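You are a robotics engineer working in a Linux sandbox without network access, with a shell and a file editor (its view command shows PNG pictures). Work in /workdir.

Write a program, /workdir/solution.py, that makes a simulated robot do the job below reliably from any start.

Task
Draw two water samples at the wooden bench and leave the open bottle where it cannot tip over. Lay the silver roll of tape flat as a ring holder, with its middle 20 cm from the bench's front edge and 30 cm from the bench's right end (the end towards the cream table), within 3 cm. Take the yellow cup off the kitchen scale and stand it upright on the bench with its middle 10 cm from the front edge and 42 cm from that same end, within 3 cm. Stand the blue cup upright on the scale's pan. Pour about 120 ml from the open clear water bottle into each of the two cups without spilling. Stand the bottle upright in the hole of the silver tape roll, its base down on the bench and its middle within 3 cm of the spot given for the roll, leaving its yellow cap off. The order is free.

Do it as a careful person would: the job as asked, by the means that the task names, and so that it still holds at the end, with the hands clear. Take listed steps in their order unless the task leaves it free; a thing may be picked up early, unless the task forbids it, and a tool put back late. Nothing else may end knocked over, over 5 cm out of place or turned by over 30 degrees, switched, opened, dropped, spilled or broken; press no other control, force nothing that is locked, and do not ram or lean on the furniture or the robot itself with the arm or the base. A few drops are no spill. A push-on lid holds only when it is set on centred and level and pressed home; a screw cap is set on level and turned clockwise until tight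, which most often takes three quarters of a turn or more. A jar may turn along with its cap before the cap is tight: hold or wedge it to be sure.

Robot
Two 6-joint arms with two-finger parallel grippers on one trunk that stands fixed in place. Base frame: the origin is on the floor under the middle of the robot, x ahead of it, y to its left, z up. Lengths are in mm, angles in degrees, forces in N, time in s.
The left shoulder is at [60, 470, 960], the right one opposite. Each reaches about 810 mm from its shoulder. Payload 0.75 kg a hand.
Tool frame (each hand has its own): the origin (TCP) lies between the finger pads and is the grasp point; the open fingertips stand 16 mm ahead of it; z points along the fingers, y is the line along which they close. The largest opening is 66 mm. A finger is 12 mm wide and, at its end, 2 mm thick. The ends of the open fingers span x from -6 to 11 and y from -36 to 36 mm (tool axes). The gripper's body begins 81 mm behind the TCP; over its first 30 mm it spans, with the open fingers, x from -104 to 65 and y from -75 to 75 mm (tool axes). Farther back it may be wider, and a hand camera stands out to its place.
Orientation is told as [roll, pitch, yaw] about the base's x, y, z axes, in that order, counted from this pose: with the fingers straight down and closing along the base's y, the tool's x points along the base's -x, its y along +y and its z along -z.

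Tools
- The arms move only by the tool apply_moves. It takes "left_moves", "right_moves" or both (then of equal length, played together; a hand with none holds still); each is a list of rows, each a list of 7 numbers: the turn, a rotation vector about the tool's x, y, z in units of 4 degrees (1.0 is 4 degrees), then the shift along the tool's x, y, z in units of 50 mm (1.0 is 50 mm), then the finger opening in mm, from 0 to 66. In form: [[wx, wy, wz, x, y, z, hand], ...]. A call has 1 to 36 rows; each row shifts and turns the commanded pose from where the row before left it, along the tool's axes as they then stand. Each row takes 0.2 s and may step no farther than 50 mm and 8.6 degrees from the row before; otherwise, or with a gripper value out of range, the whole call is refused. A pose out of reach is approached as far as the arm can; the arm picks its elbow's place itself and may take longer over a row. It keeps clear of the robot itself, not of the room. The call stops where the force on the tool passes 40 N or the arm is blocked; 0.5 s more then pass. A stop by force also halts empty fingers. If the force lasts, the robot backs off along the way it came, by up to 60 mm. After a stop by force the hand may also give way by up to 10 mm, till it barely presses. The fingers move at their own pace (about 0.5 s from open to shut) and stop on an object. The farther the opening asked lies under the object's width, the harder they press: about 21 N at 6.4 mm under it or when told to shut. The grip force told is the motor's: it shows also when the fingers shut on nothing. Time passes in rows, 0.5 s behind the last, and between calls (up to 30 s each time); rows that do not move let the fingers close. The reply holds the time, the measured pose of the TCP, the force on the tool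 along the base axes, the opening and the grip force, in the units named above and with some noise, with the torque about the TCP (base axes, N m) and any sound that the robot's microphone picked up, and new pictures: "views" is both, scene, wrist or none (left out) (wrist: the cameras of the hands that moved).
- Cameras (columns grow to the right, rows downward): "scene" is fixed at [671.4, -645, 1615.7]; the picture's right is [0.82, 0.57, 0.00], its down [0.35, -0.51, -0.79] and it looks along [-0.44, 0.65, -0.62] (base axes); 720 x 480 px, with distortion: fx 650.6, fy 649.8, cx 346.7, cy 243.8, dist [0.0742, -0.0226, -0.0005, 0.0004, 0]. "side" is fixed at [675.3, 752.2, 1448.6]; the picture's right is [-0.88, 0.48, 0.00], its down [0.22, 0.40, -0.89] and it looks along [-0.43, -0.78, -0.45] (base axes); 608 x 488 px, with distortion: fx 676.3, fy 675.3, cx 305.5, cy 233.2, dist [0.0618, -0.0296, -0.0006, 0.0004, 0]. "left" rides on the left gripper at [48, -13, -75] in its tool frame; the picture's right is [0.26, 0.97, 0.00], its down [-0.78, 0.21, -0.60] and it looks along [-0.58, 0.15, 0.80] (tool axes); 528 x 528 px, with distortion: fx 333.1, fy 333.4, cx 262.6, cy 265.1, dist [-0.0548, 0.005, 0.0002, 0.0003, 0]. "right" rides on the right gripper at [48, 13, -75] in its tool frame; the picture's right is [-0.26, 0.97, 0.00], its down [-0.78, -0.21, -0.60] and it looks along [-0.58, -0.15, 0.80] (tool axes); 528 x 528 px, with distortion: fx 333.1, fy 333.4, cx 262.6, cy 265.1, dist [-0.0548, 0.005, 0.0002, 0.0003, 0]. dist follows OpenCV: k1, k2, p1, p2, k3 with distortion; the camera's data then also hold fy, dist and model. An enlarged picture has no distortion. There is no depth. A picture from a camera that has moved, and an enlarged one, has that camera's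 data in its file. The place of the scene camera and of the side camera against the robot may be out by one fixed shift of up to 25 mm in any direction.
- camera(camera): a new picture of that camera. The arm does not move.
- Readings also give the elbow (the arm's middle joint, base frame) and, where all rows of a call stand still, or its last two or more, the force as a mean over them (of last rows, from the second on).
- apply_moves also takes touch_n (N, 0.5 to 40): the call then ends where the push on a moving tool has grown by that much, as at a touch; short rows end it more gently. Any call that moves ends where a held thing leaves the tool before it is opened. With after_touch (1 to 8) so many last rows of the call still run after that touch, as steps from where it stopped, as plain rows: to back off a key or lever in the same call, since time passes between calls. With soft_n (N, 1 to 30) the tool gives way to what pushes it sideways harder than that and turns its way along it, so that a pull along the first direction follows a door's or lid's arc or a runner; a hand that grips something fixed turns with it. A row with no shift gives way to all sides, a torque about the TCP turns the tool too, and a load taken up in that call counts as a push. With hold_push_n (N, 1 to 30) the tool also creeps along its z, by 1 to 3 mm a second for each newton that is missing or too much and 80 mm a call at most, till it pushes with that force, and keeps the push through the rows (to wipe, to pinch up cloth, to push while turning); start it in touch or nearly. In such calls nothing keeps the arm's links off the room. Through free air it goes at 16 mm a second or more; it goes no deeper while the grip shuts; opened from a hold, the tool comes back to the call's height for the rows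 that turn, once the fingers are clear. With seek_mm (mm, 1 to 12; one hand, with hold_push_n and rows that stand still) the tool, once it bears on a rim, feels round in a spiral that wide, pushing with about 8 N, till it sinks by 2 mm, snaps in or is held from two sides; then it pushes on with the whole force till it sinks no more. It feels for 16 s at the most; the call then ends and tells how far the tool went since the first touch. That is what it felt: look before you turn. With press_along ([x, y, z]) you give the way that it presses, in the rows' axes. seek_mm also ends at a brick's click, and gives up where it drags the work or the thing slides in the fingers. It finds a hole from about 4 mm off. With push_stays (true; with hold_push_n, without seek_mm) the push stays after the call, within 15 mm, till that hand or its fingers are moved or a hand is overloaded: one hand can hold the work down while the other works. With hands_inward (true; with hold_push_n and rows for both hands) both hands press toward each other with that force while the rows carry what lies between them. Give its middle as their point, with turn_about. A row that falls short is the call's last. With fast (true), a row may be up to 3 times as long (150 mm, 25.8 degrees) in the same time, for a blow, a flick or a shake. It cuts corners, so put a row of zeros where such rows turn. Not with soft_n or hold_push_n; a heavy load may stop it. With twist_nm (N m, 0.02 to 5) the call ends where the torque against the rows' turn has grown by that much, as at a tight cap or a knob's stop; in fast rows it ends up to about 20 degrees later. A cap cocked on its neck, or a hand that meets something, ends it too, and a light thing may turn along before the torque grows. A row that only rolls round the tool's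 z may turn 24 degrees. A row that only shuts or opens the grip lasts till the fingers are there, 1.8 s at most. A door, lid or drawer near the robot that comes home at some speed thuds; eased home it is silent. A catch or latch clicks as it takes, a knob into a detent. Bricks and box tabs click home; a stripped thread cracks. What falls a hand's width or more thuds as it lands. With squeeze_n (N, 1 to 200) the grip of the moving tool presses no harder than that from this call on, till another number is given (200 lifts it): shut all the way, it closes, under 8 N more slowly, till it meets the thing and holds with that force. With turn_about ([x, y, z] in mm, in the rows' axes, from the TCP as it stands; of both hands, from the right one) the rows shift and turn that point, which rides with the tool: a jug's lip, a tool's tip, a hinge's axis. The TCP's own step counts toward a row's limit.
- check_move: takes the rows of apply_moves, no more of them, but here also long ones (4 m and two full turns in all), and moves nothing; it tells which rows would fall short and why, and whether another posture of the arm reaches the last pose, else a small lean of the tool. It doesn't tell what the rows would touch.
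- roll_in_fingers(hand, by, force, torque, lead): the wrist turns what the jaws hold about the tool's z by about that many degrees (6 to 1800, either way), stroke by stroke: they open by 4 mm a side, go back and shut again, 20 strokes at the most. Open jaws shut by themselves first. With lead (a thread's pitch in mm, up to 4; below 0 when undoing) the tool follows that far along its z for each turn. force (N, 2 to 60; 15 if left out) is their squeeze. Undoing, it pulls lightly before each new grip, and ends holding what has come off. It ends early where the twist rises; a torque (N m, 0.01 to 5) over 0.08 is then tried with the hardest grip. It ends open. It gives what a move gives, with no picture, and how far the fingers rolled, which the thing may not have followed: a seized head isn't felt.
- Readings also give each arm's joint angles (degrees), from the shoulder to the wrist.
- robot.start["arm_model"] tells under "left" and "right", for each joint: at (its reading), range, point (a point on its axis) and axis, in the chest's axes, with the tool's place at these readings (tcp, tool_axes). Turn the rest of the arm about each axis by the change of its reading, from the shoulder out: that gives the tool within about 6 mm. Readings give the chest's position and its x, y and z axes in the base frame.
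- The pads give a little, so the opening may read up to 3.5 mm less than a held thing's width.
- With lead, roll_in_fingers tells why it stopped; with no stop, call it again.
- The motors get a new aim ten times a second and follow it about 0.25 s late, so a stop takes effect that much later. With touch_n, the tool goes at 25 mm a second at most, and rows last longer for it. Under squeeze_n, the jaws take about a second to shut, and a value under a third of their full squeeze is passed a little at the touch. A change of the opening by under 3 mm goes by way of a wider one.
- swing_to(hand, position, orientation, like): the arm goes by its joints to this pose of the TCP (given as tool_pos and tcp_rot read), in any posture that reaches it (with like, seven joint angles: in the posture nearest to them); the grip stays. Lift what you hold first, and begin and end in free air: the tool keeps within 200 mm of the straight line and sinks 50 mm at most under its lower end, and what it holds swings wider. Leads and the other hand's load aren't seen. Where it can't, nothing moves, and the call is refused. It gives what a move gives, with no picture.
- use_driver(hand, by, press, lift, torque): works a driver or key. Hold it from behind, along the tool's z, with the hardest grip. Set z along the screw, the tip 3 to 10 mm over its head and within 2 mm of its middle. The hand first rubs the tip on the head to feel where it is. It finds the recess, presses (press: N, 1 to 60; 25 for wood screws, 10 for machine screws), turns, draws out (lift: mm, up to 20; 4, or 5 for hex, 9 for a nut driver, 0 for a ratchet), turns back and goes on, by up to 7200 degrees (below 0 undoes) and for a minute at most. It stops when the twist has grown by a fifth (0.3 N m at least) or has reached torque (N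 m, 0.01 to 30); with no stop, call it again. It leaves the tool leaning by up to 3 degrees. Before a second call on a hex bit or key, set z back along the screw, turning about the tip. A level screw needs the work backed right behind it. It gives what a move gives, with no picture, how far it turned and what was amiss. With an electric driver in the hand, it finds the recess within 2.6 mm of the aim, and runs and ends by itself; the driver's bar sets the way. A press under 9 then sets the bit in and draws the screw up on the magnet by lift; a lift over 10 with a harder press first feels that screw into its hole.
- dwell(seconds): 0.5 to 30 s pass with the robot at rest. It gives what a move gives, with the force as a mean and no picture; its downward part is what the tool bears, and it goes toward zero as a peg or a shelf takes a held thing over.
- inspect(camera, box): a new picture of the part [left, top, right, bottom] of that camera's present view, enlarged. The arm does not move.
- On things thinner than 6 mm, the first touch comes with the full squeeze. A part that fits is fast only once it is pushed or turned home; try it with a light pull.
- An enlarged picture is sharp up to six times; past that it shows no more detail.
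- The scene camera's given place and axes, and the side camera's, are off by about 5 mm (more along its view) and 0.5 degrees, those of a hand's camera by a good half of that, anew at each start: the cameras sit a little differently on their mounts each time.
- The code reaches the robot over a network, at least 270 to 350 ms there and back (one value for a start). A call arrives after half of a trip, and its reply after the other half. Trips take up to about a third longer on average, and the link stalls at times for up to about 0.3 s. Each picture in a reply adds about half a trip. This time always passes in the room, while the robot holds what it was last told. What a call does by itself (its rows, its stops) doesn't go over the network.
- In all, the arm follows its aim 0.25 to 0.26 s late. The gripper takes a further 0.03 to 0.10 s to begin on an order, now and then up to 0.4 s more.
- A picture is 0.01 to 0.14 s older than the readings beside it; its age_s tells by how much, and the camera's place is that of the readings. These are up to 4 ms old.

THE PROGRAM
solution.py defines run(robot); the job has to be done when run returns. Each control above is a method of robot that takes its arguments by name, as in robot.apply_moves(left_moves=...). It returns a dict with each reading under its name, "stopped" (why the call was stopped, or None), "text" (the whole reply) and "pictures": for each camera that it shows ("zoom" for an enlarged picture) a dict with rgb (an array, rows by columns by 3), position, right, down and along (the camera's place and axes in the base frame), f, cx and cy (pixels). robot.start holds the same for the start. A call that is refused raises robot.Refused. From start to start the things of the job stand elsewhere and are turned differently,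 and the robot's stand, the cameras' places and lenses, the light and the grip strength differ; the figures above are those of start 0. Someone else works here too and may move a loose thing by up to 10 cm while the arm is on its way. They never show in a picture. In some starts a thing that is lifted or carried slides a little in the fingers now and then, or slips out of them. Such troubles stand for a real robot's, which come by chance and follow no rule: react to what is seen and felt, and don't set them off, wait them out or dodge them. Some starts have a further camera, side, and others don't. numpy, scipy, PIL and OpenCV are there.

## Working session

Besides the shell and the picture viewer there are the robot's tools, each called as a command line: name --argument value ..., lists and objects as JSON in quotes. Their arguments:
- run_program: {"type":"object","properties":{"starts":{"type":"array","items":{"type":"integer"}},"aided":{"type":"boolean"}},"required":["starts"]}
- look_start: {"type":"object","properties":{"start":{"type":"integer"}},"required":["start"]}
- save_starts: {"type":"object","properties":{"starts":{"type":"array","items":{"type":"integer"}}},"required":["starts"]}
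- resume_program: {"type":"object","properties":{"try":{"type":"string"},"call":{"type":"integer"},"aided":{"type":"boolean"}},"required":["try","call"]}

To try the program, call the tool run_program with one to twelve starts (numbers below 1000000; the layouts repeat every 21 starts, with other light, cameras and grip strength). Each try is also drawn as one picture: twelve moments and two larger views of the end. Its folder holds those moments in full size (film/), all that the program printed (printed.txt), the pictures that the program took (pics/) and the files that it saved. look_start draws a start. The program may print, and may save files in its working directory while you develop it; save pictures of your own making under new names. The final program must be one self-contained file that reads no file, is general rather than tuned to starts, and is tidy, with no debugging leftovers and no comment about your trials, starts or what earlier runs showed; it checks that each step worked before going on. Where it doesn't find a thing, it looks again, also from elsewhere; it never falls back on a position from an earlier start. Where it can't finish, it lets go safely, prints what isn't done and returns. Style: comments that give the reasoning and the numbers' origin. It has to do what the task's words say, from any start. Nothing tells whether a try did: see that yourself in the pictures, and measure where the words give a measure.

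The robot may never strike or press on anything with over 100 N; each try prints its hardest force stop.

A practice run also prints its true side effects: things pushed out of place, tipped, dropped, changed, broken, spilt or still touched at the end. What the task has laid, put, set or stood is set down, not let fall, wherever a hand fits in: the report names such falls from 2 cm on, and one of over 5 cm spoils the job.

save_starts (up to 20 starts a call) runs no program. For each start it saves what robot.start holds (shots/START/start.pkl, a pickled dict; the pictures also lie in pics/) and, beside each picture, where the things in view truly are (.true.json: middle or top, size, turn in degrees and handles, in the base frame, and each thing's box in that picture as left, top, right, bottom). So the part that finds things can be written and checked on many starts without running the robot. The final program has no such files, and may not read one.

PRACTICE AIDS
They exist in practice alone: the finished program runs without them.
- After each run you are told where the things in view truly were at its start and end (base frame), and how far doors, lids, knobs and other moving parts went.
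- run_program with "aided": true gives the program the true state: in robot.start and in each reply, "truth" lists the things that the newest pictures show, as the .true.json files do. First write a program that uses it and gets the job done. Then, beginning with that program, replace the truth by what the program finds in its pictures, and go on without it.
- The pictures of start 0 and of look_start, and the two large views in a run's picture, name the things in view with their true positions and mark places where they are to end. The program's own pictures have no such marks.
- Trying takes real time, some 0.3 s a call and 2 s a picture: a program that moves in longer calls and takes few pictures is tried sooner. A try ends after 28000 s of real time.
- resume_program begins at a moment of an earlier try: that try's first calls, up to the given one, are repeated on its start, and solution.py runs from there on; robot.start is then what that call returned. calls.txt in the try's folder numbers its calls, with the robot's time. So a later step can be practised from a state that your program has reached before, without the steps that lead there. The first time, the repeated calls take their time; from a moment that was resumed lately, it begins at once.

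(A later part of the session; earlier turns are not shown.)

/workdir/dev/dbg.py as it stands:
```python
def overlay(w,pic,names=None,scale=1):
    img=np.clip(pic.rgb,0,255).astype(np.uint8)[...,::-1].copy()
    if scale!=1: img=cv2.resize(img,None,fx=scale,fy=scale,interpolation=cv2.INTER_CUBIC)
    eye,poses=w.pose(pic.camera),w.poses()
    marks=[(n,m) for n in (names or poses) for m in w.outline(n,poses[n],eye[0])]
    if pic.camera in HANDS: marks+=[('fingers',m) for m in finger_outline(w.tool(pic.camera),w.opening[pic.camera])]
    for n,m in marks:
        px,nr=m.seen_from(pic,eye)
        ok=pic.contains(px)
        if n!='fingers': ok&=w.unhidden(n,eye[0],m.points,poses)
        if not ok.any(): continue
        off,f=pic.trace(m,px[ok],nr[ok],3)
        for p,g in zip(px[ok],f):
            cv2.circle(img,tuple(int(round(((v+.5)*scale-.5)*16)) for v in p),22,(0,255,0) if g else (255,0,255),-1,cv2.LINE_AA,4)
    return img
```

```bash
cd /workdir/dev; wc -l p*.py; cat p7_job.py
```

```text
  219 p1_geom.py
  295 p2_vision.py
  378 p3_world.py
  249 p4_arm.py
   72 p5_eyes.py
  299 p6_job.py
  298 p7_job.py
   67 probe_cal.py
 1877 total
# ---------------------------------------------------------------------------------------------
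# The job
# ---------------------------------------------------------------------------------------------
SPOTS = {"tape": ("bench", TAPE_SPOT), "yellow": ("bench", YELLOW_SPOT),
         "blue": ("scale", PAN_MIDDLE)}
NEAR_ENOUGH = 15.0      # of the 30 mm allowed; the rest covers the error in seeing and the hole
MOST_STEPS, MOST_MISHAPS = 30, 10   # the job has seven steps; the others are for mishaps

# Pouring is a roll of the wrist alone, which the arm does smoothly. At its end the lip is short
# of the cup's middle, so that the stream has the far half to land in, and a little above the rim.
LIP_SHORT, LIP_ABOVE = 12.0, 21.0
FIRST_DROP, GRAMS_PER_DEGREE = 77.5, 20.0   # read off the scale while tilting the full bottle
DRY_TILT, MOST_TILT = 62.0, 99.0
RUN_ON = 0.4            # share of a step's water that is still to come when the display is read

# Places from which the hands survey the bench before anything is known: (hand, TCP, yaw). The
# fingers point down and stay above the bottle's height.
SURVEY = [("right", (330, -330, 1190), 45), ("left", (340, 270, 1190), -45),
          ("right", (360, -380, 1190), -120), ("right", (380, -200, 1200), 20),
          ("left", (300, 150, 1200), -70), ("right", (300, -470, 1200), -150),
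          ("right", (400, -420, 1200), 60), ("left", (420, 380, 1200), -60),
          ("right", (450, -300, 1200), -100)]
WANTED = ("yellow", "scale", "blue", "tape", "bottle", "bench")


class Job(Handler):
    def __init__(self, robot):
        super().__init__(robot)
        self.home = dict(self.world.read)
        self.empty = {}             # what the scale showed before each cup was filled
        self.filled = set()
        self.brim = FIRST_DROP      # the tilt at which the water stands at the lip
        self.lookouts = []          # further poses from which the left hand could watch

    def goal(self, name):
        return self.world.spot(*SPOTS[name])

    def survey(self):
        """Find everything, and let each hand look often enough to learn its joints' errors."""
        world, eyes = self.world, self.eyes

        def seek(pictures, names):
            for name in names:
                if not world.knows(name) and (name != "scale" or world.knows("yellow")):
                    world.locate(name, pictures)

        for hand in HANDS:
            world.fit([eyes.first[hand]], ["fingers"])
        seek([eyes.first[camera] for camera in eyes.fixed], WANTED[:4])
        for count, (hand, place, yaw) in enumerate(SURVEY, 1):
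            self.arms[hand].swing((np.array(place, float), aim(yaw, 88)))
            pictures = eyes.take([hand])
            eyes.study(pictures)
            seek(pictures, WANTED if yaw < -90 else WANTED[:5])
            if count >= 3 and all(map(world.knows, WANTED)):
                return
        raise Trouble("could not find the " + ", the ".join(
            TITLE[name] for name in WANTED if not world.knows(name)))

    # ----- placing ---------------------------------------------------------------------------

    def free_spot(self, name):
        """The nearest place between the job's spots where a thing is in nobody's way."""
        world = self.world
        taken = [(self.place_of(other), widest(other)) for other in LOOSE if other != name]
        taken += [(self.goal(other), widest(other)) for other in ("tape", "yellow")]
        taken += [(world.spot("scale", (x, y)), 40) for x in (-70, 0, 70) for y in (-45, 45)]

        def rating(local):
            here = world.spot("bench", local)
            gap = min(norm(here - place) - radius - widest(name) for place, radius in taken)
            return min(gap, 45) - norm(here - self.place_of(name)) / 20

        return "bench", max(itertools.product(range(60, 300, 20), range(160, 470, 20)), key=rating)

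    def bring(self, name, spot):
        """One step toward having a thing at a spot; what is in the way goes first."""
        for other in LOOSE:
            gap = min(norm((self.place_of(other) - at)[:2]) - widest(other) - widest(name)
                      for at in (self.world.spot(*spot), self.place_of(name)))
            if other != name and gap < 4:
                return self.put(other, self.free_spot(other))
        if "bottle" in self.world.holder:
            if name == "tape":
                return self.put("bottle", self.free_spot("bottle"))
            return self.holster()
        return self.put(name, spot)

    def watch(self, points, others, distance):
        """Bring the left hand's camera to where it sees these points while the right hand works."""
        left = self.arms["left"]
        self.lookouts = self.eyes.viewpoints(left, np.array(points), distance, others + [None])[::3]
        if self.lookouts:
            left.travel(self.lookouts.pop(0))

    def holster(self):
        """Lower the bottle through the roll's hole onto the bench. The fingers stay shut."""
        right = self.arms["right"]
        self.grasp("bottle")
        hole = self.place_of("tape")
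        yaw = self.best_yaw("bottle", hole)

        def over_hole(height=OVER_ROLL):
            return self.tool_for("bottle", self.place_of("tape") + height * UP, yaw)

        rim = [hole + TAPE_H * UP + 50 * level(a) for a in range(0, 360, 45)]
        self.watch(rim + [hole + 130 * UP],
                   way_through([right.pose(), over_hole(), over_hole(0)], 60), 280)
        self.carry("bottle", over_hole, HANDS)
        if not self.is_placed("tape"):
            return
        right.settle(over_hole(), 1.2)
        right.move(over_hole(TAPE_H - 18), speed=20)
        self.check_hold("bottle", HANDS)
        if not self.bottle_in_roll():
            raise Mishap("right", "the bottle has not gone into the hole")
        self.lower("bottle", self.place_of("tape"))

    # ----- pouring ---------------------------------------------------------------------------

    def weigh(self):
        """The grams on the scale's display, read by the left hand's camera."""
        world = self.world
        for tries in range(1, 13):
            picture = self.eyes.zoom("left", world.spot("scale", DISPLAY_MIDDLE), 60)
            if picture:
                world.fit([picture], ["scale"], (8, 4, 3))
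                grams = read_display(picture, world.pose("left"), world.pose("scale"))
                if grams is not None:
                    return grams
            if tries % 3 == 0 and self.lookouts:
                self.arms["left"].travel(self.lookouts.pop(0))
                self.eyes.study(self.eyes.take(["left"]))
        raise Trouble("the scale's display can't be read")

    def lip(self, tool):
        """The lowest point of the tilted bottle's mouth, at this pose of the tool."""
        foot, axes = compose(tool, self.world.local("bottle"))
        return foot + BOTTLE_H * axes[:, 2] - LIP_R * UP

    def pouring_pose(self, cup, yaw, tilt):
        """The tool's pose with the bottle tilted by a roll toward the left of yaw."""
        upright = aim(yaw, 4, -heading(-self.world.local("bottle")[1][:, 2]))
        last = np.zeros(3), upright @ about_z(-self.brim - SAMPLE / GRAMS_PER_DEGREE)
        lip = self.place_of(cup) + (CUP_H + LIP_ABOVE) * UP - LIP_SHORT * level(yaw + 90)
        return lip - self.lip(last), upright @ about_z(-tilt)

    def pouring_way(self, cup, yaw):
        return [self.pouring_pose(cup, yaw, tilt) for tilt in np.linspace(0, self.brim + 8, 9)]

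    def plan_pour(self, cup):
        """The heading of the hand that gives the most room and the easiest posture."""
        right, options = self.arms["right"], []
        bearing = right.bearing(self.place_of(cup))
        for yaw in bearing + np.arange(-40, 31, 4):
            way = self.pouring_way(cup, yaw)
            room = right.room(way, others=[self.home["left"]])
            options.append((min(room, 14) + right.ease(way[0]), room, yaw))
        _, room, yaw = best_of(options)
        if room < 3:
            raise Trouble(f"there is no room to pour into the {TITLE[cup]}")
        return yaw

    def pour(self, cup):
        """Fill a cup on the scale, tilting in small steps until the display shows the sample."""
        right, world = self.arms["right"], self.world
        if norm(self.place_of(cup) - self.goal("blue")) > 45:
            return self.bring(cup, SPOTS["blue"])
        self.grasp("bottle")
        yaw = self.plan_pour(cup)
        display = [world.spot("scale", np.add(DISPLAY_MIDDLE, np.multiply(DISPLAY_HALF, corner)))
                   + UP for corner in itertools.product((-1, 1), repeat=2)]
        self.watch(display + [self.place_of(cup) + (CUP_H + 25) * UP] * 2,
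                   self.pouring_way(cup, yaw)[::2], 230)
        self.sight(self.arms["left"], cup)
        if cup not in self.empty:
            self.empty[cup] = self.weigh()
        self.carry("bottle", lambda: self.pouring_pose(cup, yaw, 0), HANDS)
        right.move(self.pouring_pose(cup, yaw, DRY_TILT))
        self.check_hold("bottle", HANDS)
        right.settle(self.pouring_pose(cup, yaw, DRY_TILT), 3)

        def tilt():
            return lean(world.pose("bottle")[1])

        right.roll(tilt() - self.brim + 2, 7.5)
        poured = 0
        while True:
            if "bottle" not in world.fit(self.eyes.take(HANDS), ["bottle", cup], (5, 3))[0]:
                self.check_hold("bottle", HANDS)
            before, poured = poured, self.weigh() - self.empty[cup]
            if poured > SAMPLE - 5:     # a few more grams follow while the bottle is righted
                break
            if tilt() > MOST_TILT:
                raise Trouble("the bottle has run dry")
            # The bottle may slide in the fingers; that the arm rises as it gets lighter is harmless.
            off = self.pouring_pose(cup, yaw, tilt())[0] - right.pose()[0]
            if norm(off[:2]) > 8 or not -20 < off[2] < 8:
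                right.move(shifted(right.pose(), off), speed=20)
            missing = SAMPLE - poured - RUN_ON * (poured - before)
            right.roll(-np.clip(0.8 * missing / GRAMS_PER_DEGREE, 0, 3), 3)
        self.filled.add(cup)
        self.brim = tilt()
        right.roll(tilt(), 18)
        poured = self.weigh() - self.empty[cup]
        self.grams[cup] += poured
        self.grams["bottle"] -= poured
        print(f"The {TITLE[cup]} holds {poured} ml.")
        return None

    # ----- the whole -------------------------------------------------------------------------

    def is_placed(self, name):
        if name in self.world.holder or not all(map(self.world.knows, WANTED)):
            return False
        if name == "bottle":
            return self.is_placed("tape") and self.bottle_in_roll()
        return norm(self.place_of(name) - self.goal(name)) < NEAR_ENOUGH

    def withdraw(self):
        """Take the hands away, and look whether everything stands where it should."""
        for hand in HANDS:
            self.release(hand)
        for hand in HANDS:
            self.arms[hand].travel(self.home[hand])
        self.eyes.study(self.eyes.take([], self.world.spot("bench", (170, 420)), 280))

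    def undone(self):
        """What is left to do, in order: (words, a step toward it)."""
        def placing(name, words):
            return self.is_placed(name), words, lambda: self.bring(name, SPOTS[name])

        def filling(cup):
            return cup in self.filled, f"fill the {TITLE[cup]}", lambda: self.pour(cup)

        clear = all(norm(self.arms[hand].pose()[0] - self.home[hand][0]) < 40 for hand in HANDS)
        items = [placing("tape", "lay the roll at its spot"), filling("yellow"),
                 placing("yellow", "stand the yellow cup at its spot"),
                 placing("blue", "stand the blue cup on the scale"), filling("blue"),
                 (self.is_placed("bottle"), "stand the bottle in the roll", self.holster),
                 (clear, "take the hands clear", self.withdraw)]
        return [(words, step) for done, words, step in items if not done]

    def work(self):
        self.survey()
        upset, mishaps = None, 0
        for _ in range(MOST_STEPS):
            if not self.undone():
                return
            try:
                if upset:
                    self.recover(upset)
                    upset = None
                else:
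                    self.undone()[0][1]()
            except Mishap as mishap:
                upset, mishaps = mishap.hand, mishaps + 1
                if mishaps > MOST_MISHAPS:
                    break
                print(f"Going back a step: {mishap}.")
        raise Trouble("there were too many mishaps")

    def give_up(self):
        """Set down what the hands hold, and take them away. What can't be set down is kept."""
        def set_down(name):
            if self.world.load[HAND_FOR[name]]:
                self.lower(name, self.world.on_support(self.place_of(name)))

        for name in list(self.world.holder):
            if self.world.load[HAND_FOR[name]]:
                attempt(self.recover, HAND_FOR[name])
                if name == "bottle" and self.is_placed("tape"):
                    attempt(self.holster)
            if self.world.load[HAND_FOR[name]] and not attempt(self.put, name, self.free_spot(name)):
                attempt(set_down, name)
        for hand, arm in self.arms.items():
            if self.world.load[hand]:
                print(f"The {hand} hand still holds the {TITLE[self.engaged[hand]]}.")
            elif attempt(self.release, hand) or hand not in self.engaged:
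                attempt(arm.travel, self.home[hand])


def attempt(step, *arguments):
    """Whether a step went through; if not, the reason is printed."""
    try:
        step(*arguments)
        return True
    except (Mishap, Trouble) as reason:
        print(f"Stopped: {reason}.")
        return False


def run(robot):
    job = Job(robot)
    if not attempt(job.work):
        job.give_up()
    left = [words for words, _ in job.undone()]
    print("Not done: " + "; ".join(left) + "." if left else "The job is done.")
```

```bash
cd /workdir/dev; cat p6_job.py
```

```text
# ---------------------------------------------------------------------------------------------
# Handling the things
# ---------------------------------------------------------------------------------------------
HAND_FOR = {"tape": "right", "bottle": "right", "yellow": "left", "blue": "left"}
TITLE = {"tape": "roll", "bottle": "bottle", "yellow": "yellow cup", "blue": "blue cup",
         "scale": "scale", "bench": "bench's corner"}
GRAMS = {"tape": 250.0, "yellow": 45.0, "blue": 45.0, "bottle": 430.0}  # as they make an arm sag
LIFT = 16.0             # things are carried this low, so that one that slips has not far to fall
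OVER_ROLL = TAPE_H + 12
HOVER = 42.0            # this far above a pinch the fingertips are clear of the wall

# The roll and the cups are wider than the fingers open, so they are pinched by their wall:
# the wall's radius and height there, its lean, and the opening to go in with.
PINCH = {"tape": ((TAPE_R + TAPE_HOLE_R) / 2, TAPE_H - 14, 0.0, 48.0),
         "yellow": (CUP_RIM_R - 1.5, CUP_H - 7, CUP_TAPER, 36.0),
         "blue": (CUP_RIM_R - 1.5, CUP_H - 7, CUP_TAPER, 36.0)}

# The bottle is held from the side near its weight's middle, high enough for the hand's camera,
# which hangs 65 mm under the fingers, to pass over the roll.
BOTTLE_GRIP_H = 102.0


def pinch_pose(name, place, side, yaw, down):
    """The tool astride a thing's wall, on the left (side 1) or the right (side -1) of it."""
    radius, height, taper, _ = PINCH[name]
    # Slanting fingers trail behind their tips; this centres them on the curved wall.
    ahead = 9 * math.cos(math.radians(down)) * level(yaw)
    return (place + side * radius * level(yaw + 90) + ahead + height * UP,
            turn(-side * taper * level(yaw)) @ aim(yaw, down))


def pinch_way(pinch):
    """The tool's poses toward a pinch: with the thing in view, over its wall, astride it."""
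    over = shifted(pinch, HOVER * UP)
    return shifted(over, -50 * pinch[1][:, 2]), over, pinch


def widest(name):
    return max(radius for radius, _, _ in SOLIDS[name])


class Handler:
    """Grasps, carries and sets down the four loose things, looking before and after."""

    def __init__(self, robot):
        self.world = World(robot.start)
        self.eyes = Eyes(robot, self.world)
        self.arms = {hand: Arm(robot, self.world, hand) for hand in HANDS}
        self.arm_for = {name: self.arms[hand] for name, hand in HAND_FOR.items()}
        self.grams = dict(GRAMS)
        self.engaged = {}   # the thing that a hand's fingers are around, shut on it or not

    def place_of(self, name):
        return self.world.pose(name)[0]

    def bottle_in_roll(self):
        offset = self.place_of("bottle") - self.place_of("tape")
        return norm(offset[:2]) < TAPE_HOLE_R and offset[2] < TAPE_H

    # ----- looking ---------------------------------------------------------------------------

    def sight(self, arm, name):
        """Find a standing thing afresh, from here or, failing that, from further off."""
        eyes, place = self.eyes, self.place_of(name)

        def look():
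            return name in eyes.study(eyes.take([arm.hand], place + 60 * UP, 220), afresh=name)

        if look():
            return
        for pose in eyes.viewpoints(arm, place + [[0, 0, 230.0]], 200)[::4][:3]:
            arm.travel(pose)
            if look():
                return
        raise Trouble(f"the {TITLE[name]} is not to be seen standing anywhere near its place")

    def approach(self, name, way):
        """Bring a hand up to a thing in two stages, looking whether somebody has moved it.

        way() gives the poses toward the thing, for its place as it is known by then.
        """
        arm = self.arm_for[name]
        for stage in range(2):
            expected = self.place_of(name)
            arm.travel(way()[stage])
            self.sight(arm, name)
            if norm(self.place_of(name) - expected) > 15:
                raise Mishap(arm.hand, f"the {TITLE[name]} is not where it was")
        if norm(arm.pose()[0] - way()[1][0]) > 30:      # it had to look from elsewhere
            arm.travel(way()[1])
        self.engaged[arm.hand] = name
        return way()[1:]

    def check_hold(self, name, hands=None):
        """Measure anew how a thing sits in the fingers; a Mishap if it has left them."""
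        world, hand = self.world, HAND_FOR[name]
        pictures = self.eyes.take(hands or [hand],
                                  self.place_of(name) + SOLIDS[name][-1][2] / 2 * UP)
        world.loosen(name, IN_FINGERS)
        if name not in self.eyes.study(pictures):
            world.loosen(name, 3 * IN_FINGERS)
            if name not in world.fit(pictures, [name], (30, 20, 12, 8, 5, 3, 3))[0]:
                world.locate(name, pictures, STRAY)
        foot = self.place_of(name)
        if foot[2] - world.on_support(foot)[2] < 4:
            world.stand(name, foot, 5)
            raise Mishap(hand, f"the {TITLE[name]} has slipped")

    # ----- grasping --------------------------------------------------------------------------

    def plan_pinch(self, name, goal):
        """The steepest pinch that has room both here and at the goal: side, down and yaw."""
        arm = self.arm_for[name]

        def best_yaw(place, side, down):
            options = []
            for off in range(-90, 91, 15):
                pose = pinch_pose(name, place, side, arm.bearing(place) + off, down)
                room = arm.room(pinch_way(pose), touching=[name])
                options.append((min(room, 15) - abs(off) / 30, arm.bearing(place) + off))
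            return best_of(options)

        plans = []
        for down, side in itertools.product((88, 75, 66, 58, 50, 42), (1, -1)):
            if plans and best_of(plans)[0] > 15 + down / 5:
                break
            (here, yaw), (there, _) = (best_yaw(place, side, down)
                                       for place in (self.place_of(name), goal))
            plans.append((min(here, there) + down / 5, min(here, there), side, down, yaw))
        _, room, *plan = best_of(plans)
        if room < 0:
            raise Trouble(f"there is no room to move the {TITLE[name]}")
        return plan

    def pinch(self, name, goal):
        arm = self.arm_for[name]
        side, down, yaw = self.plan_pinch(name, goal)
        over, grasp = self.approach(
            name, lambda: pinch_way(pinch_pose(name, self.place_of(name), side, yaw, down)))
        arm.grip(PINCH[name][3])
        arm.settle(over, 2.5, 2)
        arm.move(grasp, speed=40)
        arm.settle(grasp, (2.5, 1.2, 2.5), 3)
        arm.grip(0)

    def bottle_way(self, yaw, down):
        """The tool's poses toward the bottle: looking, with its tips just short of it, holding."""
        grasp = self.place_of("bottle") + BOTTLE_GRIP_H * UP, aim(yaw, down)
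        return shifted(grasp, 25 * UP - 110 * level(yaw)), shifted(grasp, -38 * level(yaw)), grasp

    def grasp_bottle(self):
        """The fingers open only 2 mm wider than the bottle, so they are centred from close by."""
        arm, options = self.arm_for["bottle"], []
        for off, down in itertools.product(range(-40, 41, 8), (4, 12, 20)):
            yaw = arm.bearing(self.place_of("bottle")) + off
            room = arm.room(self.bottle_way(yaw, down), touching=["bottle"])
            options.append((min(room, 12) - abs(off) / 8 - down / 8, room, yaw, down))
        _, room, yaw, down = best_of(options)
        if room < 0:
            raise Trouble("there is no room to grasp the bottle")
        near, grasp = self.approach("bottle", lambda: self.bottle_way(yaw, down))
        arm.settle(near, (3, 0.5, 3), 6)
        halfway = between(near, grasp, 0.35)
        arm.move(halfway, speed=25)
        arm.settle(halfway, (3, 0.5, 4), 4)
        arm.move(grasp, speed=20)
        arm.settle(grasp, (3, 1.5, 2), 2)
        if arm.grip(0) < 2 * BOTTLE_R - 8:      # the pads and the bottle give by 5 mm
            raise Mishap(arm.hand, "the fingers have missed the bottle")

    def grasp(self, name, goal=None):
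        """See to it that a thing is in its hand."""
        hand = HAND_FOR[name]
        if self.engaged.get(hand) != name:
            self.release(hand)
            if name == "bottle":
                self.grasp_bottle()
            else:
                self.pinch(name, goal)
        if name not in self.world.holder:
            self.world.take(name, hand)

    def release(self, hand):
        """Open the fingers and draw them off: upward from a wall, backward from the bottle."""
        arm, name = self.arms[hand], self.engaged.get(hand)
        if not name:
            return
        self.rest(name)
        arm.grip(PINCH[name][3] if name in PINCH else OPEN)
        here = arm.pose()
        if name in PINCH:
            arm.move(*pinch_way(here)[1::-1], speed=50)
        else:
            back = -level(heading(here[1][:, 2]))
            arm.move(shifted(here, 40 * back), speed=25, rest=0)
            arm.move(shifted(here, 100 * back + 25 * UP), speed=60)
        del self.engaged[hand]
        arm.grip(OPEN)
        self.sight(arm, name)

    # ----- carrying --------------------------------------------------------------------------

    def tool_for(self, name, place, yaw=None):
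        """The tool's pose that has the held thing upright at a place.

        yaw is the heading of the hand; without it the hand turns as little as may be.
        """
        local, tool = self.world.local(name), self.arm_for[name].pose()[1]
        axes = tool @ local[1]
        righting = turn(unit(np.cross(axes[:, 2], UP)) * lean(axes))
        if yaw is not None:
            righting = about_z(yaw + 90 - heading((righting @ tool)[:, 1])) @ righting
        return compose((place, righting @ axes), invert(local))

    def best_yaw(self, name, place):
        """The heading that leaves the hand the most room to set a thing down and draw off."""
        arm, options = self.arm_for[name], []
        touching = ["tape"] if norm(place - self.place_of("tape")) < TAPE_HOLE_R else []
        for off in range(-88, 89, 8):
            low = self.tool_for(name, place + 15 * UP, arm.bearing(place) + off)
            room = arm.room([shifted(low, HOVER * UP), low], touching=touching)
            options.append((min(room, 15) + arm.ease(low) / 2 - abs(off) / 12, off))
        return arm.bearing(place) + best_of(options)[1]

    def route(self, arm, end):
        """The lowest and straightest way with room for the held thing from here to a pose."""
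        here, near = arm.pose(), self.world.joints[arm.hand][3]
        across = unit(np.cross(UP, end[0] - here[0]))
        options = []
        for higher, aside in itertools.product((0, 20, 50, 110), (0, 40, -40, 80, -80, 130, -130)):
            height = max(here[0][2], end[0][2]) + higher
            a, b = (shifted(pose, (height - pose[0][2]) * UP) for pose in (here, end))
            way = [a, shifted(between(a, b, 0.5), aside * across), b]
            room = arm.room(way, near, planning=False)
            options.append((min(room, 10) - higher / 25 - abs(aside) / 60, room, way + [end]))
            if options[0][0] >= 10:
                break
        _, room, way = best_of(options)
        if room < 2:
            raise Trouble("there is no free way for what the hand holds")
        return way

    def lift(self, name):
        """Raise a held thing off its support, and see that it has come along."""
        arm, foot = self.arm_for[name], self.place_of(name)
        height = OVER_ROLL if name == "bottle" and self.bottle_in_roll() else LIFT
        rise = self.world.on_support(foot)[2] + height - foot[2]
        if rise > 4:
            self.world.load[arm.hand] = self.grams[name]
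            raised = shifted(arm.pose(), rise * UP)
            arm.move(raised, speed=25)
            arm.settle(raised, 3, 2)
            self.check_hold(name)

    def carry(self, name, end, hands=None):
        """Take a held thing to a pose of the tool. end() gives it, anew after each look."""
        arm = self.arm_for[name]
        self.lift(name)
        arm.move(*self.route(arm, end()), speed=50)
        self.check_hold(name, hands)
        arm.settle(end(), 2.5, 3)

    def rest(self, name):
        """Note that a thing stands on its support again, which now bears its weight."""
        if name in self.world.holder:
            self.world.stand(name, self.place_of(name), 3)
        self.world.load[HAND_FOR[name]] = 0.0
        self.arm_for[name].extra[:] = 0     # what the arm fell short by was the support's doing

    def lower(self, name, place):
        arm = self.arm_for[name]
        arm.move(self.tool_for(name, place + 3 * UP), speed=25)
        down = self.tool_for(name, place - 2 * UP)      # 2 mm for the error in its height
        arm.move(down, speed=12)
        if arm.pose()[0][2] > down[0][2] + 1:
            arm.move(shifted(arm.pose(), (down[0] - arm.pose()[0]) * UP), speed=12)
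        if self.place_of(name)[2] > place[2] + 8:
            raise Mishap(arm.hand, f"the {TITLE[name]} has come down on something")
        self.rest(name)

    def put(self, name, spot):
        """Move a thing to a spot and let go of it. Each look makes the spot's place more exact."""
        def place():
            return self.world.spot(*spot)

        self.grasp(name, place())
        yaw = self.best_yaw(name, place())
        self.carry(name, lambda: self.tool_for(name, place() + LIFT * UP, yaw))
        self.lower(name, place())
        self.release(HAND_FOR[name])

    def recover(self, hand):
        """After a mishap: keep a thing that is still well held, upright; else draw the hand off."""
        arm, name = self.arms[hand], self.engaged.get(hand)
        if name in self.world.holder and self.world.load[hand]:
            arm.move((arm.pose()[0] + LIFT * UP, self.tool_for(name, np.zeros(3))[1]), speed=40)
            self.check_hold(name)
        else:
            self.release(hand)
```

```bash
cd /workdir/dev; cat p4_arm.py
```

```text
# ---------------------------------------------------------------------------------------------
# Moving an arm
# ---------------------------------------------------------------------------------------------
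ROW_S, ROW_MM, ROW_DEG, MOST_ROWS = 0.2, 50.0, 4.0, 36      # the units and limits of apply_moves
REST_ROWS = 3           # the soft joints creep on for about a second after a move
ROOMY = 25.0            # more clearance than this makes a way no better
CEILING = BENCH_Z + BOTTLE_H + 30   # above this a hand passes over everything within its reach
NO_WAY = -1000.0
SWING_SPEED = 20.0      # degrees a second; the joints' friction stays well under the force stop

# The joints are soft and have friction, so a command has to lead the angle that is wanted.
# Fitted to the differences between commands and readings, joint by joint from the waist out.
SAG = np.array([0, 0.165, 0.095, 0.3, 0.25, 0])             # degrees per N m of weight
FRICTION = np.array([0.14, 0.52, 0.28, 0.3, 0.22, 0.26])    # degrees, the way the joint turns
DRAG = np.array([0, 0.058, 0.02, 0, 0, 0])                  # more of that per N m
LOAD_COUNTS = 1.6       # a load makes the arm sag this much more than its own weight does
# Reversing a heavy joint jolts the arm, which is not worth it for less than this many degrees.
TRIFLE = np.array([0.04, 0.13, 0.1, 0.1, 0.08, 0.08])


def gap_to(points, pose, solid):
    """How far points are from a thing; below zero inside it."""
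    local = (points - pose[0]) @ pose[1]
    radius, bottom, top = np.array(solid, float).T[..., None]
    out = norm(local[:, :2]) - radius
    over = np.maximum(bottom - local[:, 2], local[:, 2] - top)
    return np.where((out > 0) & (over > 0), np.hypot(out, over), np.maximum(out, over)).min(0)


def hull(name):
    """Points on a thing's surface, in its own axes."""
    spokes = np.array([level(a) for a in range(0, 360, 20)])
    return np.vstack([radius * spokes + h * UP for radius, bottom, top in SOLIDS[name]
                      for h in np.linspace(bottom, top, 2 + int(top - bottom) // 25)])


def way_through(poses, step=25.0):
    """Poses along straight lines through the given ones, at most step mm or step / 3 deg apart."""
    way = [poses[0]]
    for a, b in zip(poses, poses[1:]):
        count = math.ceil(max(norm(b[0] - a[0]), 3 * norm(turn_between(a[1], b[1])), 1e-6) / step)
        way += [between(a, b, (i + 1) / count) for i in range(count)]
    return way


def eased(seconds, rest=REST_ROWS):
    """For each row the share of a move that is done by then, starting and stopping gently."""
    count = max(math.ceil(seconds / ROW_S), 1)
    share = np.minimum(np.arange(1, count + 1 + rest) / count, 1)
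    return share ** 2 * (3 - 2 * share)


class Arm:
    """Moves one tool to true poses, which the World turns into readings."""

    def __init__(self, robot, world, hand):
        self.robot, self.world, self.hand = robot, world, hand
        self.other = HANDS[1 - HANDS.index(hand)]
        self.linkage = world.linkage[hand]
        self.command, self.opening = world.read[hand], OPEN
        self.sense = np.zeros(6, int)   # the way in which each joint last turned: 1 or -1
        self.extra = np.zeros((3, 6))   # lead found missing lately, in rows indexed by sense

    def pose(self):
        return self.world.tool(self.hand)

    def bearing(self, place):
        """The heading of a place from the shoulder: the wrist is straightest when aimed so."""
        return heading(place - self.linkage.shoulder)

    # ----- planning --------------------------------------------------------------------------

    def joints_along(self, way, near=0.0, planning=True):
        """Joint readings along a way; None if it leaves the reach or whirls the wrist round.

        Plans keep further from the limits, to leave something for later corrections.
        """
        margin, straightest = (8, 42) if planning else (0, 12)
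        path = []
        for pose in way:
            joints = self.world.joints_for(self.hand, pose, near)
            if joints is None or (abs(joints - self.linkage.limits.mean(1))
                                  > np.ptp(self.linkage.limits, axis=1) / 2 - margin).any():
                return None
            if joints[2] < straightest or (path and abs(joints - path[-1]).max() > 60):
                return None
            path.append(joints)
            near = joints[3]
        return path

    def clearance(self, way, opening=None, touching=(), load=None, others=None):
        """The least gap, along a way, from this arm and its load to everything else.

        touching names things that the arm may touch; load is (name, pose in the tool's axes).
        """
        world, gaps = self.world, [ROOMY]
        carried = [name for name, hand in world.holder.items() if hand == self.hand]
        if load is None and carried:
            load = carried[0], world.local(carried[0])
        things = {name: pose for name, pose in world.poses().items()
                  if name in SOLIDS and name not in (*touching, *carried, load and load[0])}
        middles, radii = map(np.concatenate, zip(*(world.balls(self.hand, pose, opening)
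                                                   for pose in way)))
        for beside in others or [None]:
            far_middles, far_radii = world.balls(self.other, beside)
            gaps.append((norm(middles[:, None] - far_middles) - radii[:, None] - far_radii).min()
                        - 15)   # the arms' own planner wants more room than things need
        if load:
            surface = np.vstack([place + hull(load[0]) @ axes.T
                                 for place, axes in (compose(pose, load[1]) for pose in way)])
            middles, radii = np.vstack([middles, surface]), np.pad(radii, (0, len(surface)))
        gaps += [(gap_to(middles, pose, SOLIDS[name]) - radii).min()
                 for name, pose in things.items()]
        return min(*gaps, (middles[:, 2] - radii - world.on_support(middles)[:, 2]).min())

    def room(self, poses, near=0.0, planning=True, **options):
        """The clearance along lines through these poses; NO_WAY if the arm can't follow them."""
        way = way_through(poses)
        path = self.joints_along(way, near, planning)
        if path is None or min(abs(joints[4]) for joints in path) < 6:  # a straight wrist whirls
            return NO_WAY
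        return self.clearance(way, **options)

    def ease(self, pose):
        """A rating of the posture, up to 0.

        The joints' friction shows as force on the tool, the more so the straighter the elbow and
        the wrist are; with both nearly straight it can set off the force stop by itself.
        """
        joints = self.world.joints_for(self.hand, pose, 0)
        if joints is None:
            return NO_WAY
        return min(joints[2] - 72, 0) / 3 + min(abs(joints[4]) - 20, 0) / 2

    def above(self, pose, ceiling, near=0.0):
        """A pose up and back from this one, from which the hand can swing over everything."""
        bearing, options = self.bearing(pose[0]), []
        for pitch, back in itertools.product((0, 20), range(0, 201, 25)):
            high = pose[0] - back * level(bearing), turn(pitch * level(bearing - 90)) @ pose[1]
            middles, radii = self.world.balls(self.hand, high)
            high = shifted(high, max(0, ceiling - (middles[:, 2] - radii)[:-10].min()) * UP)
            room = min(self.room([pose, high], near, planning=False), self.room([high]), 12)
            options.append((room + self.ease(high) / 5 - pitch / 20 - back / 200, high))
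        return best_of(options)[1]

    # ----- moving ----------------------------------------------------------------------------

    def joints_at(self, pose, near):
        joints = self.world.joints_for(self.hand, pose, near)
        if joints is None:
            raise Trouble(f"the {self.hand} arm can't reach where it has to go")
        return joints

    def command_for(self, joints):
        """The command that brings the joints to these readings, coming the way they last turned."""
        torque = self.linkage.torque(joints, LOAD_COUNTS * self.world.load[self.hand])
        lead = self.sense * (FRICTION + DRAG * abs(torque)) - SAG * torque
        return self.linkage.forward(joints + lead + self.extra[self.sense, range(6)])[0]

    def send(self, commands):
        """Command these poses, one a row or, where a step is too long for that, more."""
        commands = way_through([self.command, *commands])[1:]
        for first in range(0, len(commands), MOST_ROWS):
            rows, (place, axes) = [], self.command
            for pose in commands[first:first + MOST_ROWS]:
                rows.append([*(turn_between(axes, pose[1]) @ axes / ROW_DEG).tolist(),
                             *((pose[0] - place) @ axes / ROW_MM).tolist(), self.opening])
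                place, axes = pose
            try:
                reply = self.robot.apply_moves(**{self.hand + "_moves": rows})
            except self.robot.Refused as refusal:
                raise Trouble(f"the {self.hand} arm refused to move: {refusal}") from refusal
            self.world.note(reply)
            self.command = place, axes
            if reply["stopped"]:
                self.command = self.world.read[self.hand]   # a stop makes the reading the command
                self.extra[:] = 0
                raise Mishap(self.hand, reply["stopped"])

    def follow(self, path, times, rest=REST_ROWS):
        """Take the joints through these readings at about these times."""
        at = eased(times[-1], rest) * times[-1]
        commands, turned_at, sense = [], path[0], self.sense
        for joints in np.transpose([np.interp(at, times, angles) for angles in zip(*path)]):
            change = np.where(abs(joints - turned_at) > TRIFLE, joints - turned_at, 0)
            turned_at = turned_at + change
            sense = np.where(change, np.sign(change), sense).astype(int)
            self.sense += np.sign(sense - self.sense)   # a reversal takes two rows
            self.extra *= np.exp(-abs(change) / 30)
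            commands.append(self.command_for(joints))
        self.send(commands)
        if rest:    # what the joints that moved fell short by is added to their lead
            short = path[-1] - self.joints_at(self.pose(), path[-1][3])
            self.extra[self.sense, range(6)] += short * (turned_at != path[0])
            self.extra = self.extra.clip(-1.5, 1.5)

    def move(self, *poses, speed=80.0, rest=REST_ROWS):
        """Run along lines through these poses; for the speed, 4 mm count as one degree."""
        way = way_through([self.pose(), *poses], 8)
        path = self.joints_along(way, self.world.joints[self.hand][3], planning=False)
        if path is None:
            raise Trouble(f"the {self.hand} arm can't reach where it has to go")
        lengths = np.cumsum([0] + [max(norm(b[0] - a[0]), 4 * norm(turn_between(a[1], b[1])), 1e-6)
                                   for a, b in zip(way, way[1:])])
        self.follow(path, lengths / speed, rest)

    def swing(self, pose):
        """Turn each joint evenly to a pose; unlike a line, this may pass the straight wrist."""
        path = self.joints_at(self.pose(), self.world.joints[self.hand][3]), self.joints_at(pose, 0)
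        self.follow(path, (0, max(abs(path[1] - path[0]).max() / SWING_SPEED, 2)))

    def roll(self, by, speed):
        """Turn the last joint alone; the others keep their commands and so stay as they are."""
        place, axes = self.command
        self.sense[5] = np.sign(by * self.linkage.sign[5]) or self.sense[5]
        self.send([(place, axes @ about_z(by * share)) for share in eased(abs(by) / speed)])

    def settle(self, pose, within=1.5, tries=4):
        """Correct until the tool is there; within may differ along the tool's three axes."""
        for _ in range(tries):
            place, axes = self.pose()
            if ((abs((pose[0] - place) @ axes) < within).all()
                    and norm(turn_between(axes, pose[1])) < 0.8):
                return
            self.move(pose, speed=40)

    def grip(self, opening):
        """Set the fingers, and return the opening that they read afterwards."""
        self.opening = float(opening)
        self.send([self.command] * 5)
        return self.world.opening[self.hand]

    def travel(self, pose):
        """Take the empty hand to a pose: straight if there is room, else over everything."""
        here, near = self.pose(), self.world.joints[self.hand][3]
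        if (self.room([here, pose], near, planning=False) > self.clearance([here, pose]) - 3
                and abs(self.joints_along(way_through([here, pose]), near, False)[-1][3]) < 90):
            self.move(pose)
            return
        for ceiling in CEILING + np.array([0, 40, 80]):     # a swing sags between its ends
            out, back = self.above(here, ceiling, near), self.above(pose, ceiling)
            path = np.linspace(self.joints_at(out, near), self.joints_at(back, 0), 16)
            if self.clearance([self.linkage.forward(joints)[0] for joints in path]) > 12:
                break
        if norm(out[0] - here[0]) > 1:
            self.move(out, rest=0)
        self.swing(back)
        if norm(back[0] - pose[0]) > 1:
            self.move(pose)
```

```bash
cd /workdir/dev; cat p1_geom.py p5_eyes.py build.py
```

```text
"""Draw two water samples and stand the open bottle in the tape roll.

The right hand moves the tape roll and handles the bottle; the left hand moves the cups and
watches the pouring. Each cup is filled while it stands on the kitchen scale, so that the
display tells how much went in. All places come from outlines fitted to the pictures; the same
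fit calibrates the cameras and the arms' joints as the work goes on.

Units: mm, degrees, grams, seconds. A pose is a pair (position, matrix of axes as columns).
"""
import copy
import functools
import itertools
import math

import cv2
import numpy as np
from scipy.spatial.transform import Rotation

# ---------------------------------------------------------------------------------------------
# The job, from the task's words. Spots are (from the front edge, from the right end).
# ---------------------------------------------------------------------------------------------
TAPE_SPOT = (200.0, 300.0)
YELLOW_SPOT = (100.0, 420.0)
SAMPLE = 120.0

# ---------------------------------------------------------------------------------------------
# Sizes of the things, measured in pictures. Heights count from a thing's own foot.
# ---------------------------------------------------------------------------------------------
BENCH_Z = 900.0
CUP_FOOT_R, CUP_RIM_R, CUP_H = 28.4, 36.2, 99.5
CUP_TAPER = math.degrees(math.atan2(CUP_RIM_R - CUP_FOOT_R, CUP_H))
TAPE_R, TAPE_HOLE_R, TAPE_H = 57.4, 38.0, 48.3
TAPE_CORE_R = 40.7                      # where the silver meets the brown cardboard core
BOTTLE_R, BOTTLE_H = 32.3, 213.0
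LABEL_FOOT, LABEL_TOP = 62.9, 111.6     # the label's green band and its thin green line
RING_R, RING_H = 14.0, 199.0            # the yellow ring that the cap left on the neck
LIP_R = 11.0
SCALE_HALF, SCALE_H = (110.0, 85.0), 18.0
PAN_MIDDLE = (18.0, 0.0)                # these three in the scale's axes, from its middle
DISPLAY_MIDDLE, DISPLAY_HALF = (-86.4, 0.0), (12.1, 30.0)
TARE_MIDDLE, TARE_R = (-86.4, -55.0), 9.3

# What each thing fills, as stacked cylinders (radius, bottom, top).
SOLIDS = {
    "tape": [(TAPE_R, 0, TAPE_H)],
    "yellow": [(32.5, 0, 50), (CUP_RIM_R, 50, CUP_H)],
    "blue": [(32.5, 0, 50), (CUP_RIM_R, 50, CUP_H)],
    "bottle": [(BOTTLE_R, 0, 152), (27, 152, 168), (22, 168, 182), (17, 182, BOTTLE_H)],
}
LOOSE = tuple(SOLIDS)

# Balls (x, y, z, radius in the tool's axes) that cover the gripper as described and as seen in
# the fixed cameras. A finger's y counts from its pad, the hand camera's toward its own side.
OPEN = 66.0
FINGER_BALLS = np.array([(3, 1, 13, 5), (2, 5, 0, 9), (0, 10, -20, 15), (-3, 15, -42, 20),
                         (-3, 17, -62, 22.0)])
BODY_BALLS = np.array([(0, -52, -88, 28), (0, 0, -88, 30), (0, 52, -88, 28), (-48, 0, -110, 30),
                       (-78, 0, -110, 30), (0, 0, -125, 38), (0, 0, -165, 38.0)])
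HAND_CAMERA_R, LINK_R = 20.0, 38.0

# ---------------------------------------------------------------------------------------------
# Geometry
# ---------------------------------------------------------------------------------------------
UP = np.array([0.0, 0.0, 1.0])
FINGERS_DOWN = np.diag([-1.0, 1.0, -1.0])   # the tool's axes at roll = pitch = yaw = 0


class Mishap(Exception):
    """A hand lost a thing, missed it or was stopped: the step is worth another try."""

    def __init__(self, hand, words):
        super().__init__(words)
        self.hand = hand


class Trouble(Exception):
    """A step can't be done."""


def best_of(options):
    """The (rating, ...) tuple with the highest rating."""
    return max(options, key=lambda option: option[0])


def norm(v):
    return np.linalg.norm(v, axis=-1)


def unit(v):
    return v / np.maximum(norm(v), 1e-9)[..., None]


def ramp(x, low, high):
    """0 at low, 1 at high, linear between."""
    return np.clip((x - low) / (high - low), 0, 1)


def wrap(angle):
    return (angle + 180) % 360 - 180


def turn(vector):
    """The rotation matrix of a rotation vector in degrees."""
    return cv2.Rodrigues(np.radians(np.asarray(vector, float)))[0]


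def turn_between(before, after):
    """The rotation vector, in base axes, that takes one set of axes to another."""
    return Rotation.from_matrix(after @ before.T).as_rotvec(degrees=True)


def about_y(angle):
    c, s = math.cos(math.radians(angle)), math.sin(math.radians(angle))
    return np.array([[c, 0, s], [0, 1, 0], [-s, 0, c]])


def about_z(angle):
    c, s = math.cos(math.radians(angle)), math.sin(math.radians(angle))
    return np.array([[c, -s, 0], [s, c, 0], [0, 0, 1]])


def heading(v):
    return math.degrees(math.atan2(v[1], v[0]))


def level(angle):
    """The horizontal unit vector of a heading."""
    return about_z(angle)[:, 0]


def lean(axes):
    """How far a thing's axis is from upright."""
    return math.degrees(math.acos(np.clip(axes[2, 2], -1, 1)))


def aim(yaw, down, roll=0.0):
    """Tool axes with the fingers pointing along yaw, so many degrees below the horizon."""
    return about_z(yaw) @ about_y(90 + down) @ about_z(roll)


def compose(a, b):
    return a[0] + a[1] @ b[0], a[1] @ b[1]


def invert(a):
    return -a[1].T @ a[0], a[1].T


def nudge(pose, twist):
    """A pose shifted by twist[:3] and turned about its own origin by twist[3:]."""
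    return pose[0] + twist[:3], turn(twist[3:]) @ pose[1]


def shifted(pose, by):
    return pose[0] + by, pose[1]


def between(a, b, share):
    return a[0] + (b[0] - a[0]) * share, turn(turn_between(a[1], b[1]) * share) @ a[1]


class Linkage:
    """One arm's kinematics: waist, shoulder, elbow and a three-joint wrist."""

    JOINTS = [0, 1, 3, 4, 5, 6]     # the readings list seven angles; the third never moves

    def __init__(self, start, hand):
        model = start["arm_model"][hand]
        point, at = np.array(model["point"]), np.array(model["at"])
        upper = point[3] - point[1]
        self.shoulder = point[1] + np.array(start["chest position"])
        self.upper, self.fore = norm(upper), norm(point[5] - point[3])
        self.hand = norm(np.array(model["tcp"]) - point[5])
        self.crank = math.degrees(math.atan2(upper[0], upper[2])) - at[1]
        mirror = math.copysign(1, model["axis"][0][2])
        self.sign = np.array([mirror, 1, 1, mirror, 1, mirror])
        self.limits = np.array(model["range"])[self.JOINTS]

    def forward(self, joints):
        """The tool's pose, and a point and the axis of each joint."""
        q = joints * self.sign
        waist = about_z(q[0])
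        elbow = self.shoulder + waist @ about_y(q[1] + self.crank)[:, 2] * self.upper
        fore = waist @ about_y(q[1] + q[2]) @ about_z(q[3])
        wrist = elbow + fore[:, 2] * self.fore
        tool = fore @ about_y(q[4]) @ about_z(q[5])
        points = np.array([self.shoulder, self.shoulder, elbow, wrist, wrist, wrist])
        axes = np.array([UP, waist[:, 1], waist[:, 1], fore[:, 2], fore[:, 1], tool[:, 2]])
        return (wrist + tool[:, 2] * self.hand, tool), points, axes * self.sign[:, None]

    def torque(self, joints, load, own_weight=True):
        """The torque on each joint, in N m, from a load at the TCP and from the arm's links."""
        (place, tool), points, axes = self.forward(joints)
        masses = [(load, place, 6)]     # grams, where, and how many joints bear it
        if own_weight:
            masses += [(800, points[2], 2), (700, points[3], 3), (800, place - 110 * tool[:, 2], 6)]
        return sum((np.cross(at - points, -9.81e-6 * grams * UP) * axes).sum(1)
                   * (np.arange(6) < count) for grams, at, count in masses)

    def inverse(self, pose, near):
        """Joint angles for a pose, elbow up and forearm rolled near this; None if out of reach."""
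        wrist = pose[0] - pose[1][:, 2] * self.hand - self.shoulder
        a, b, c = self.upper, self.fore, norm(wrist)
        if not 0.3 * a < c < a + b:
            return None
        waist = heading(wrist)
        rise = math.degrees(math.atan2(math.hypot(wrist[0], wrist[1]), wrist[2])
                            - math.acos((a * a + c * c - b * b) / (2 * a * c)))
        bend = 180 - math.degrees(math.acos((a * a + b * b - c * c) / (2 * a * b)))
        rest = (about_z(waist) @ about_y(rise + bend)).T @ pose[1]
        roll = heading(rest[:, 2])
        if abs(wrap(roll - near * self.sign[3])) > 90:
            roll = wrap(roll + 180)
        rest = about_z(-roll) @ rest
        pitch = math.degrees(math.atan2(rest[0, 2], rest[2, 2]))
        spin = math.degrees(math.atan2(rest[1, 0], rest[1, 1]))
        return self.sign * [waist, rise - self.crank, bend + self.crank, roll, pitch, spin]


# ---------------------------------------------------------------------------------------------
# Looking
# ---------------------------------------------------------------------------------------------
STRAY = 130.0           # others move things by up to 100 mm
SIGHT = about_y(-19)[:, 2]  # in the tool's axes, the line of sight that the fingers hide least


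class Eyes:
    """Takes pictures and keeps the World up to date with them."""

    def __init__(self, robot, world):
        self.robot, self.world = robot, world
        self.first = {camera: world.picture(camera, data)
                      for camera, data in robot.start["pictures"].items()}
        self.fixed = [camera for camera in self.first if camera not in HANDS]

    def snap(self, camera):
        return self.world.picture(camera, self.robot.camera(camera=camera)["pictures"][camera])

    def zoom(self, camera, point, radius):
        """An enlarged picture of what lies within radius of a point; None if it is out of view."""
        eye, whole = self.world.pose(camera), self.first[camera]
        middle = whole.project(eye, point)
        half = radius * whole.focal[0] / norm(point - eye[0])
        box = np.clip([middle - half, middle + half], 0, whole.size).astype(int)
        if (box[1] - box[0] < 0.7 * half).any() or (point - eye[0]) @ eye[1][:, 2] < 0:
            return None
        reply = self.robot.inspect(camera=camera, box=box.ravel().tolist())
        return self.world.picture(camera, reply["pictures"]["zoom"])

    def take(self, hands, point=None, radius=190):
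        """Pictures from these hands and, if a point is given, of it from the fixed cameras."""
        zooms = [self.zoom(camera, point, radius) for camera in self.fixed if point is not None]
        return [self.snap(hand) for hand in hands] + list(filter(None, zooms))

    def study(self, pictures, afresh=None):
        """Fit all things, and seek those that have gone. Returns the names of the things seen.

        The thing named afresh is sought without trusting that it has stayed in its place.
        """
        world = self.world
        seen, missed = world.fit(pictures, [name for name in world.poses() if name != afresh])
        for name in missed + [afresh]:
            if name in LOOSE + ("scale",) and name not in world.holder:
                if world.locate(name, pictures, STRAY):
                    seen.append(name)
        return seen

    def viewpoint(self, hand, point, distance, yaw, down):
        """The tool's pose from which its camera has a point in plain view at this distance."""
        axes = aim(yaw, down)
        return point - axes @ (distance * SIGHT + self.world.local(hand)[0]), axes

    def viewpoints(self, arm, points, distance, others=None):
        """Poses for watching these points, the best first: roomy, steep and with nothing between."""
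        world, middle, rated = self.world, np.mean(points, 0), []
        poses = world.poses()
        arms = [world.balls(arm.other, beside) for beside in others or [None]]
        for farther, off, down in itertools.product((0, 50, 110), (0, -20, 20, -40, 40),
                                                    (85, 70, 55, 40)):
            pose = self.viewpoint(arm.hand, middle, distance + farther, arm.bearing(middle) + off,
                                  down)
            eye = compose(pose, world.local(arm.hand))[0]
            shown = world.unhidden(None, eye, points, poses)
            for middles, radii in arms:
                shown &= ~behind_balls(eye, points, middles, radii)
            room = arm.room([pose], others=others)
            if room > 10:
                rated.append((room + 60 * shown.mean() + (down - abs(off) - farther) / 10, pose))
        return [pose for _, pose in sorted(rated, key=lambda option: -option[0])]


#!/usr/bin/env python3
"""build.py [final | RUN UPTO]: writes ../solution.py"""
import sys,glob,os
os.chdir('/workdir/dev')
def source(): return ''.join(open(f).read().rstrip('\n')+'\n\n\n' for f in sorted(glob.glob('p[0-9]*_*.py'))).rstrip('\n')+'\n'
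def dev(conf=''): return source()+open('tail.py').read().replace('#DBG',open('dbg.py').read()).replace('#DEVCONF',conf)
if __name__=='__main__':
    a=sys.argv[1:]
    if a==['final']: s=source()
    elif len(a)==2: s=dev(f"DEV.update(replay='/workdir/runs/{a[0]}/calls.pkl',upto={a[1]})")
    else: s=dev()
    compile(s,'solution.py','exec'); open('../solution.py','w').write(s); print(len(s.splitlines()),'lines')
```

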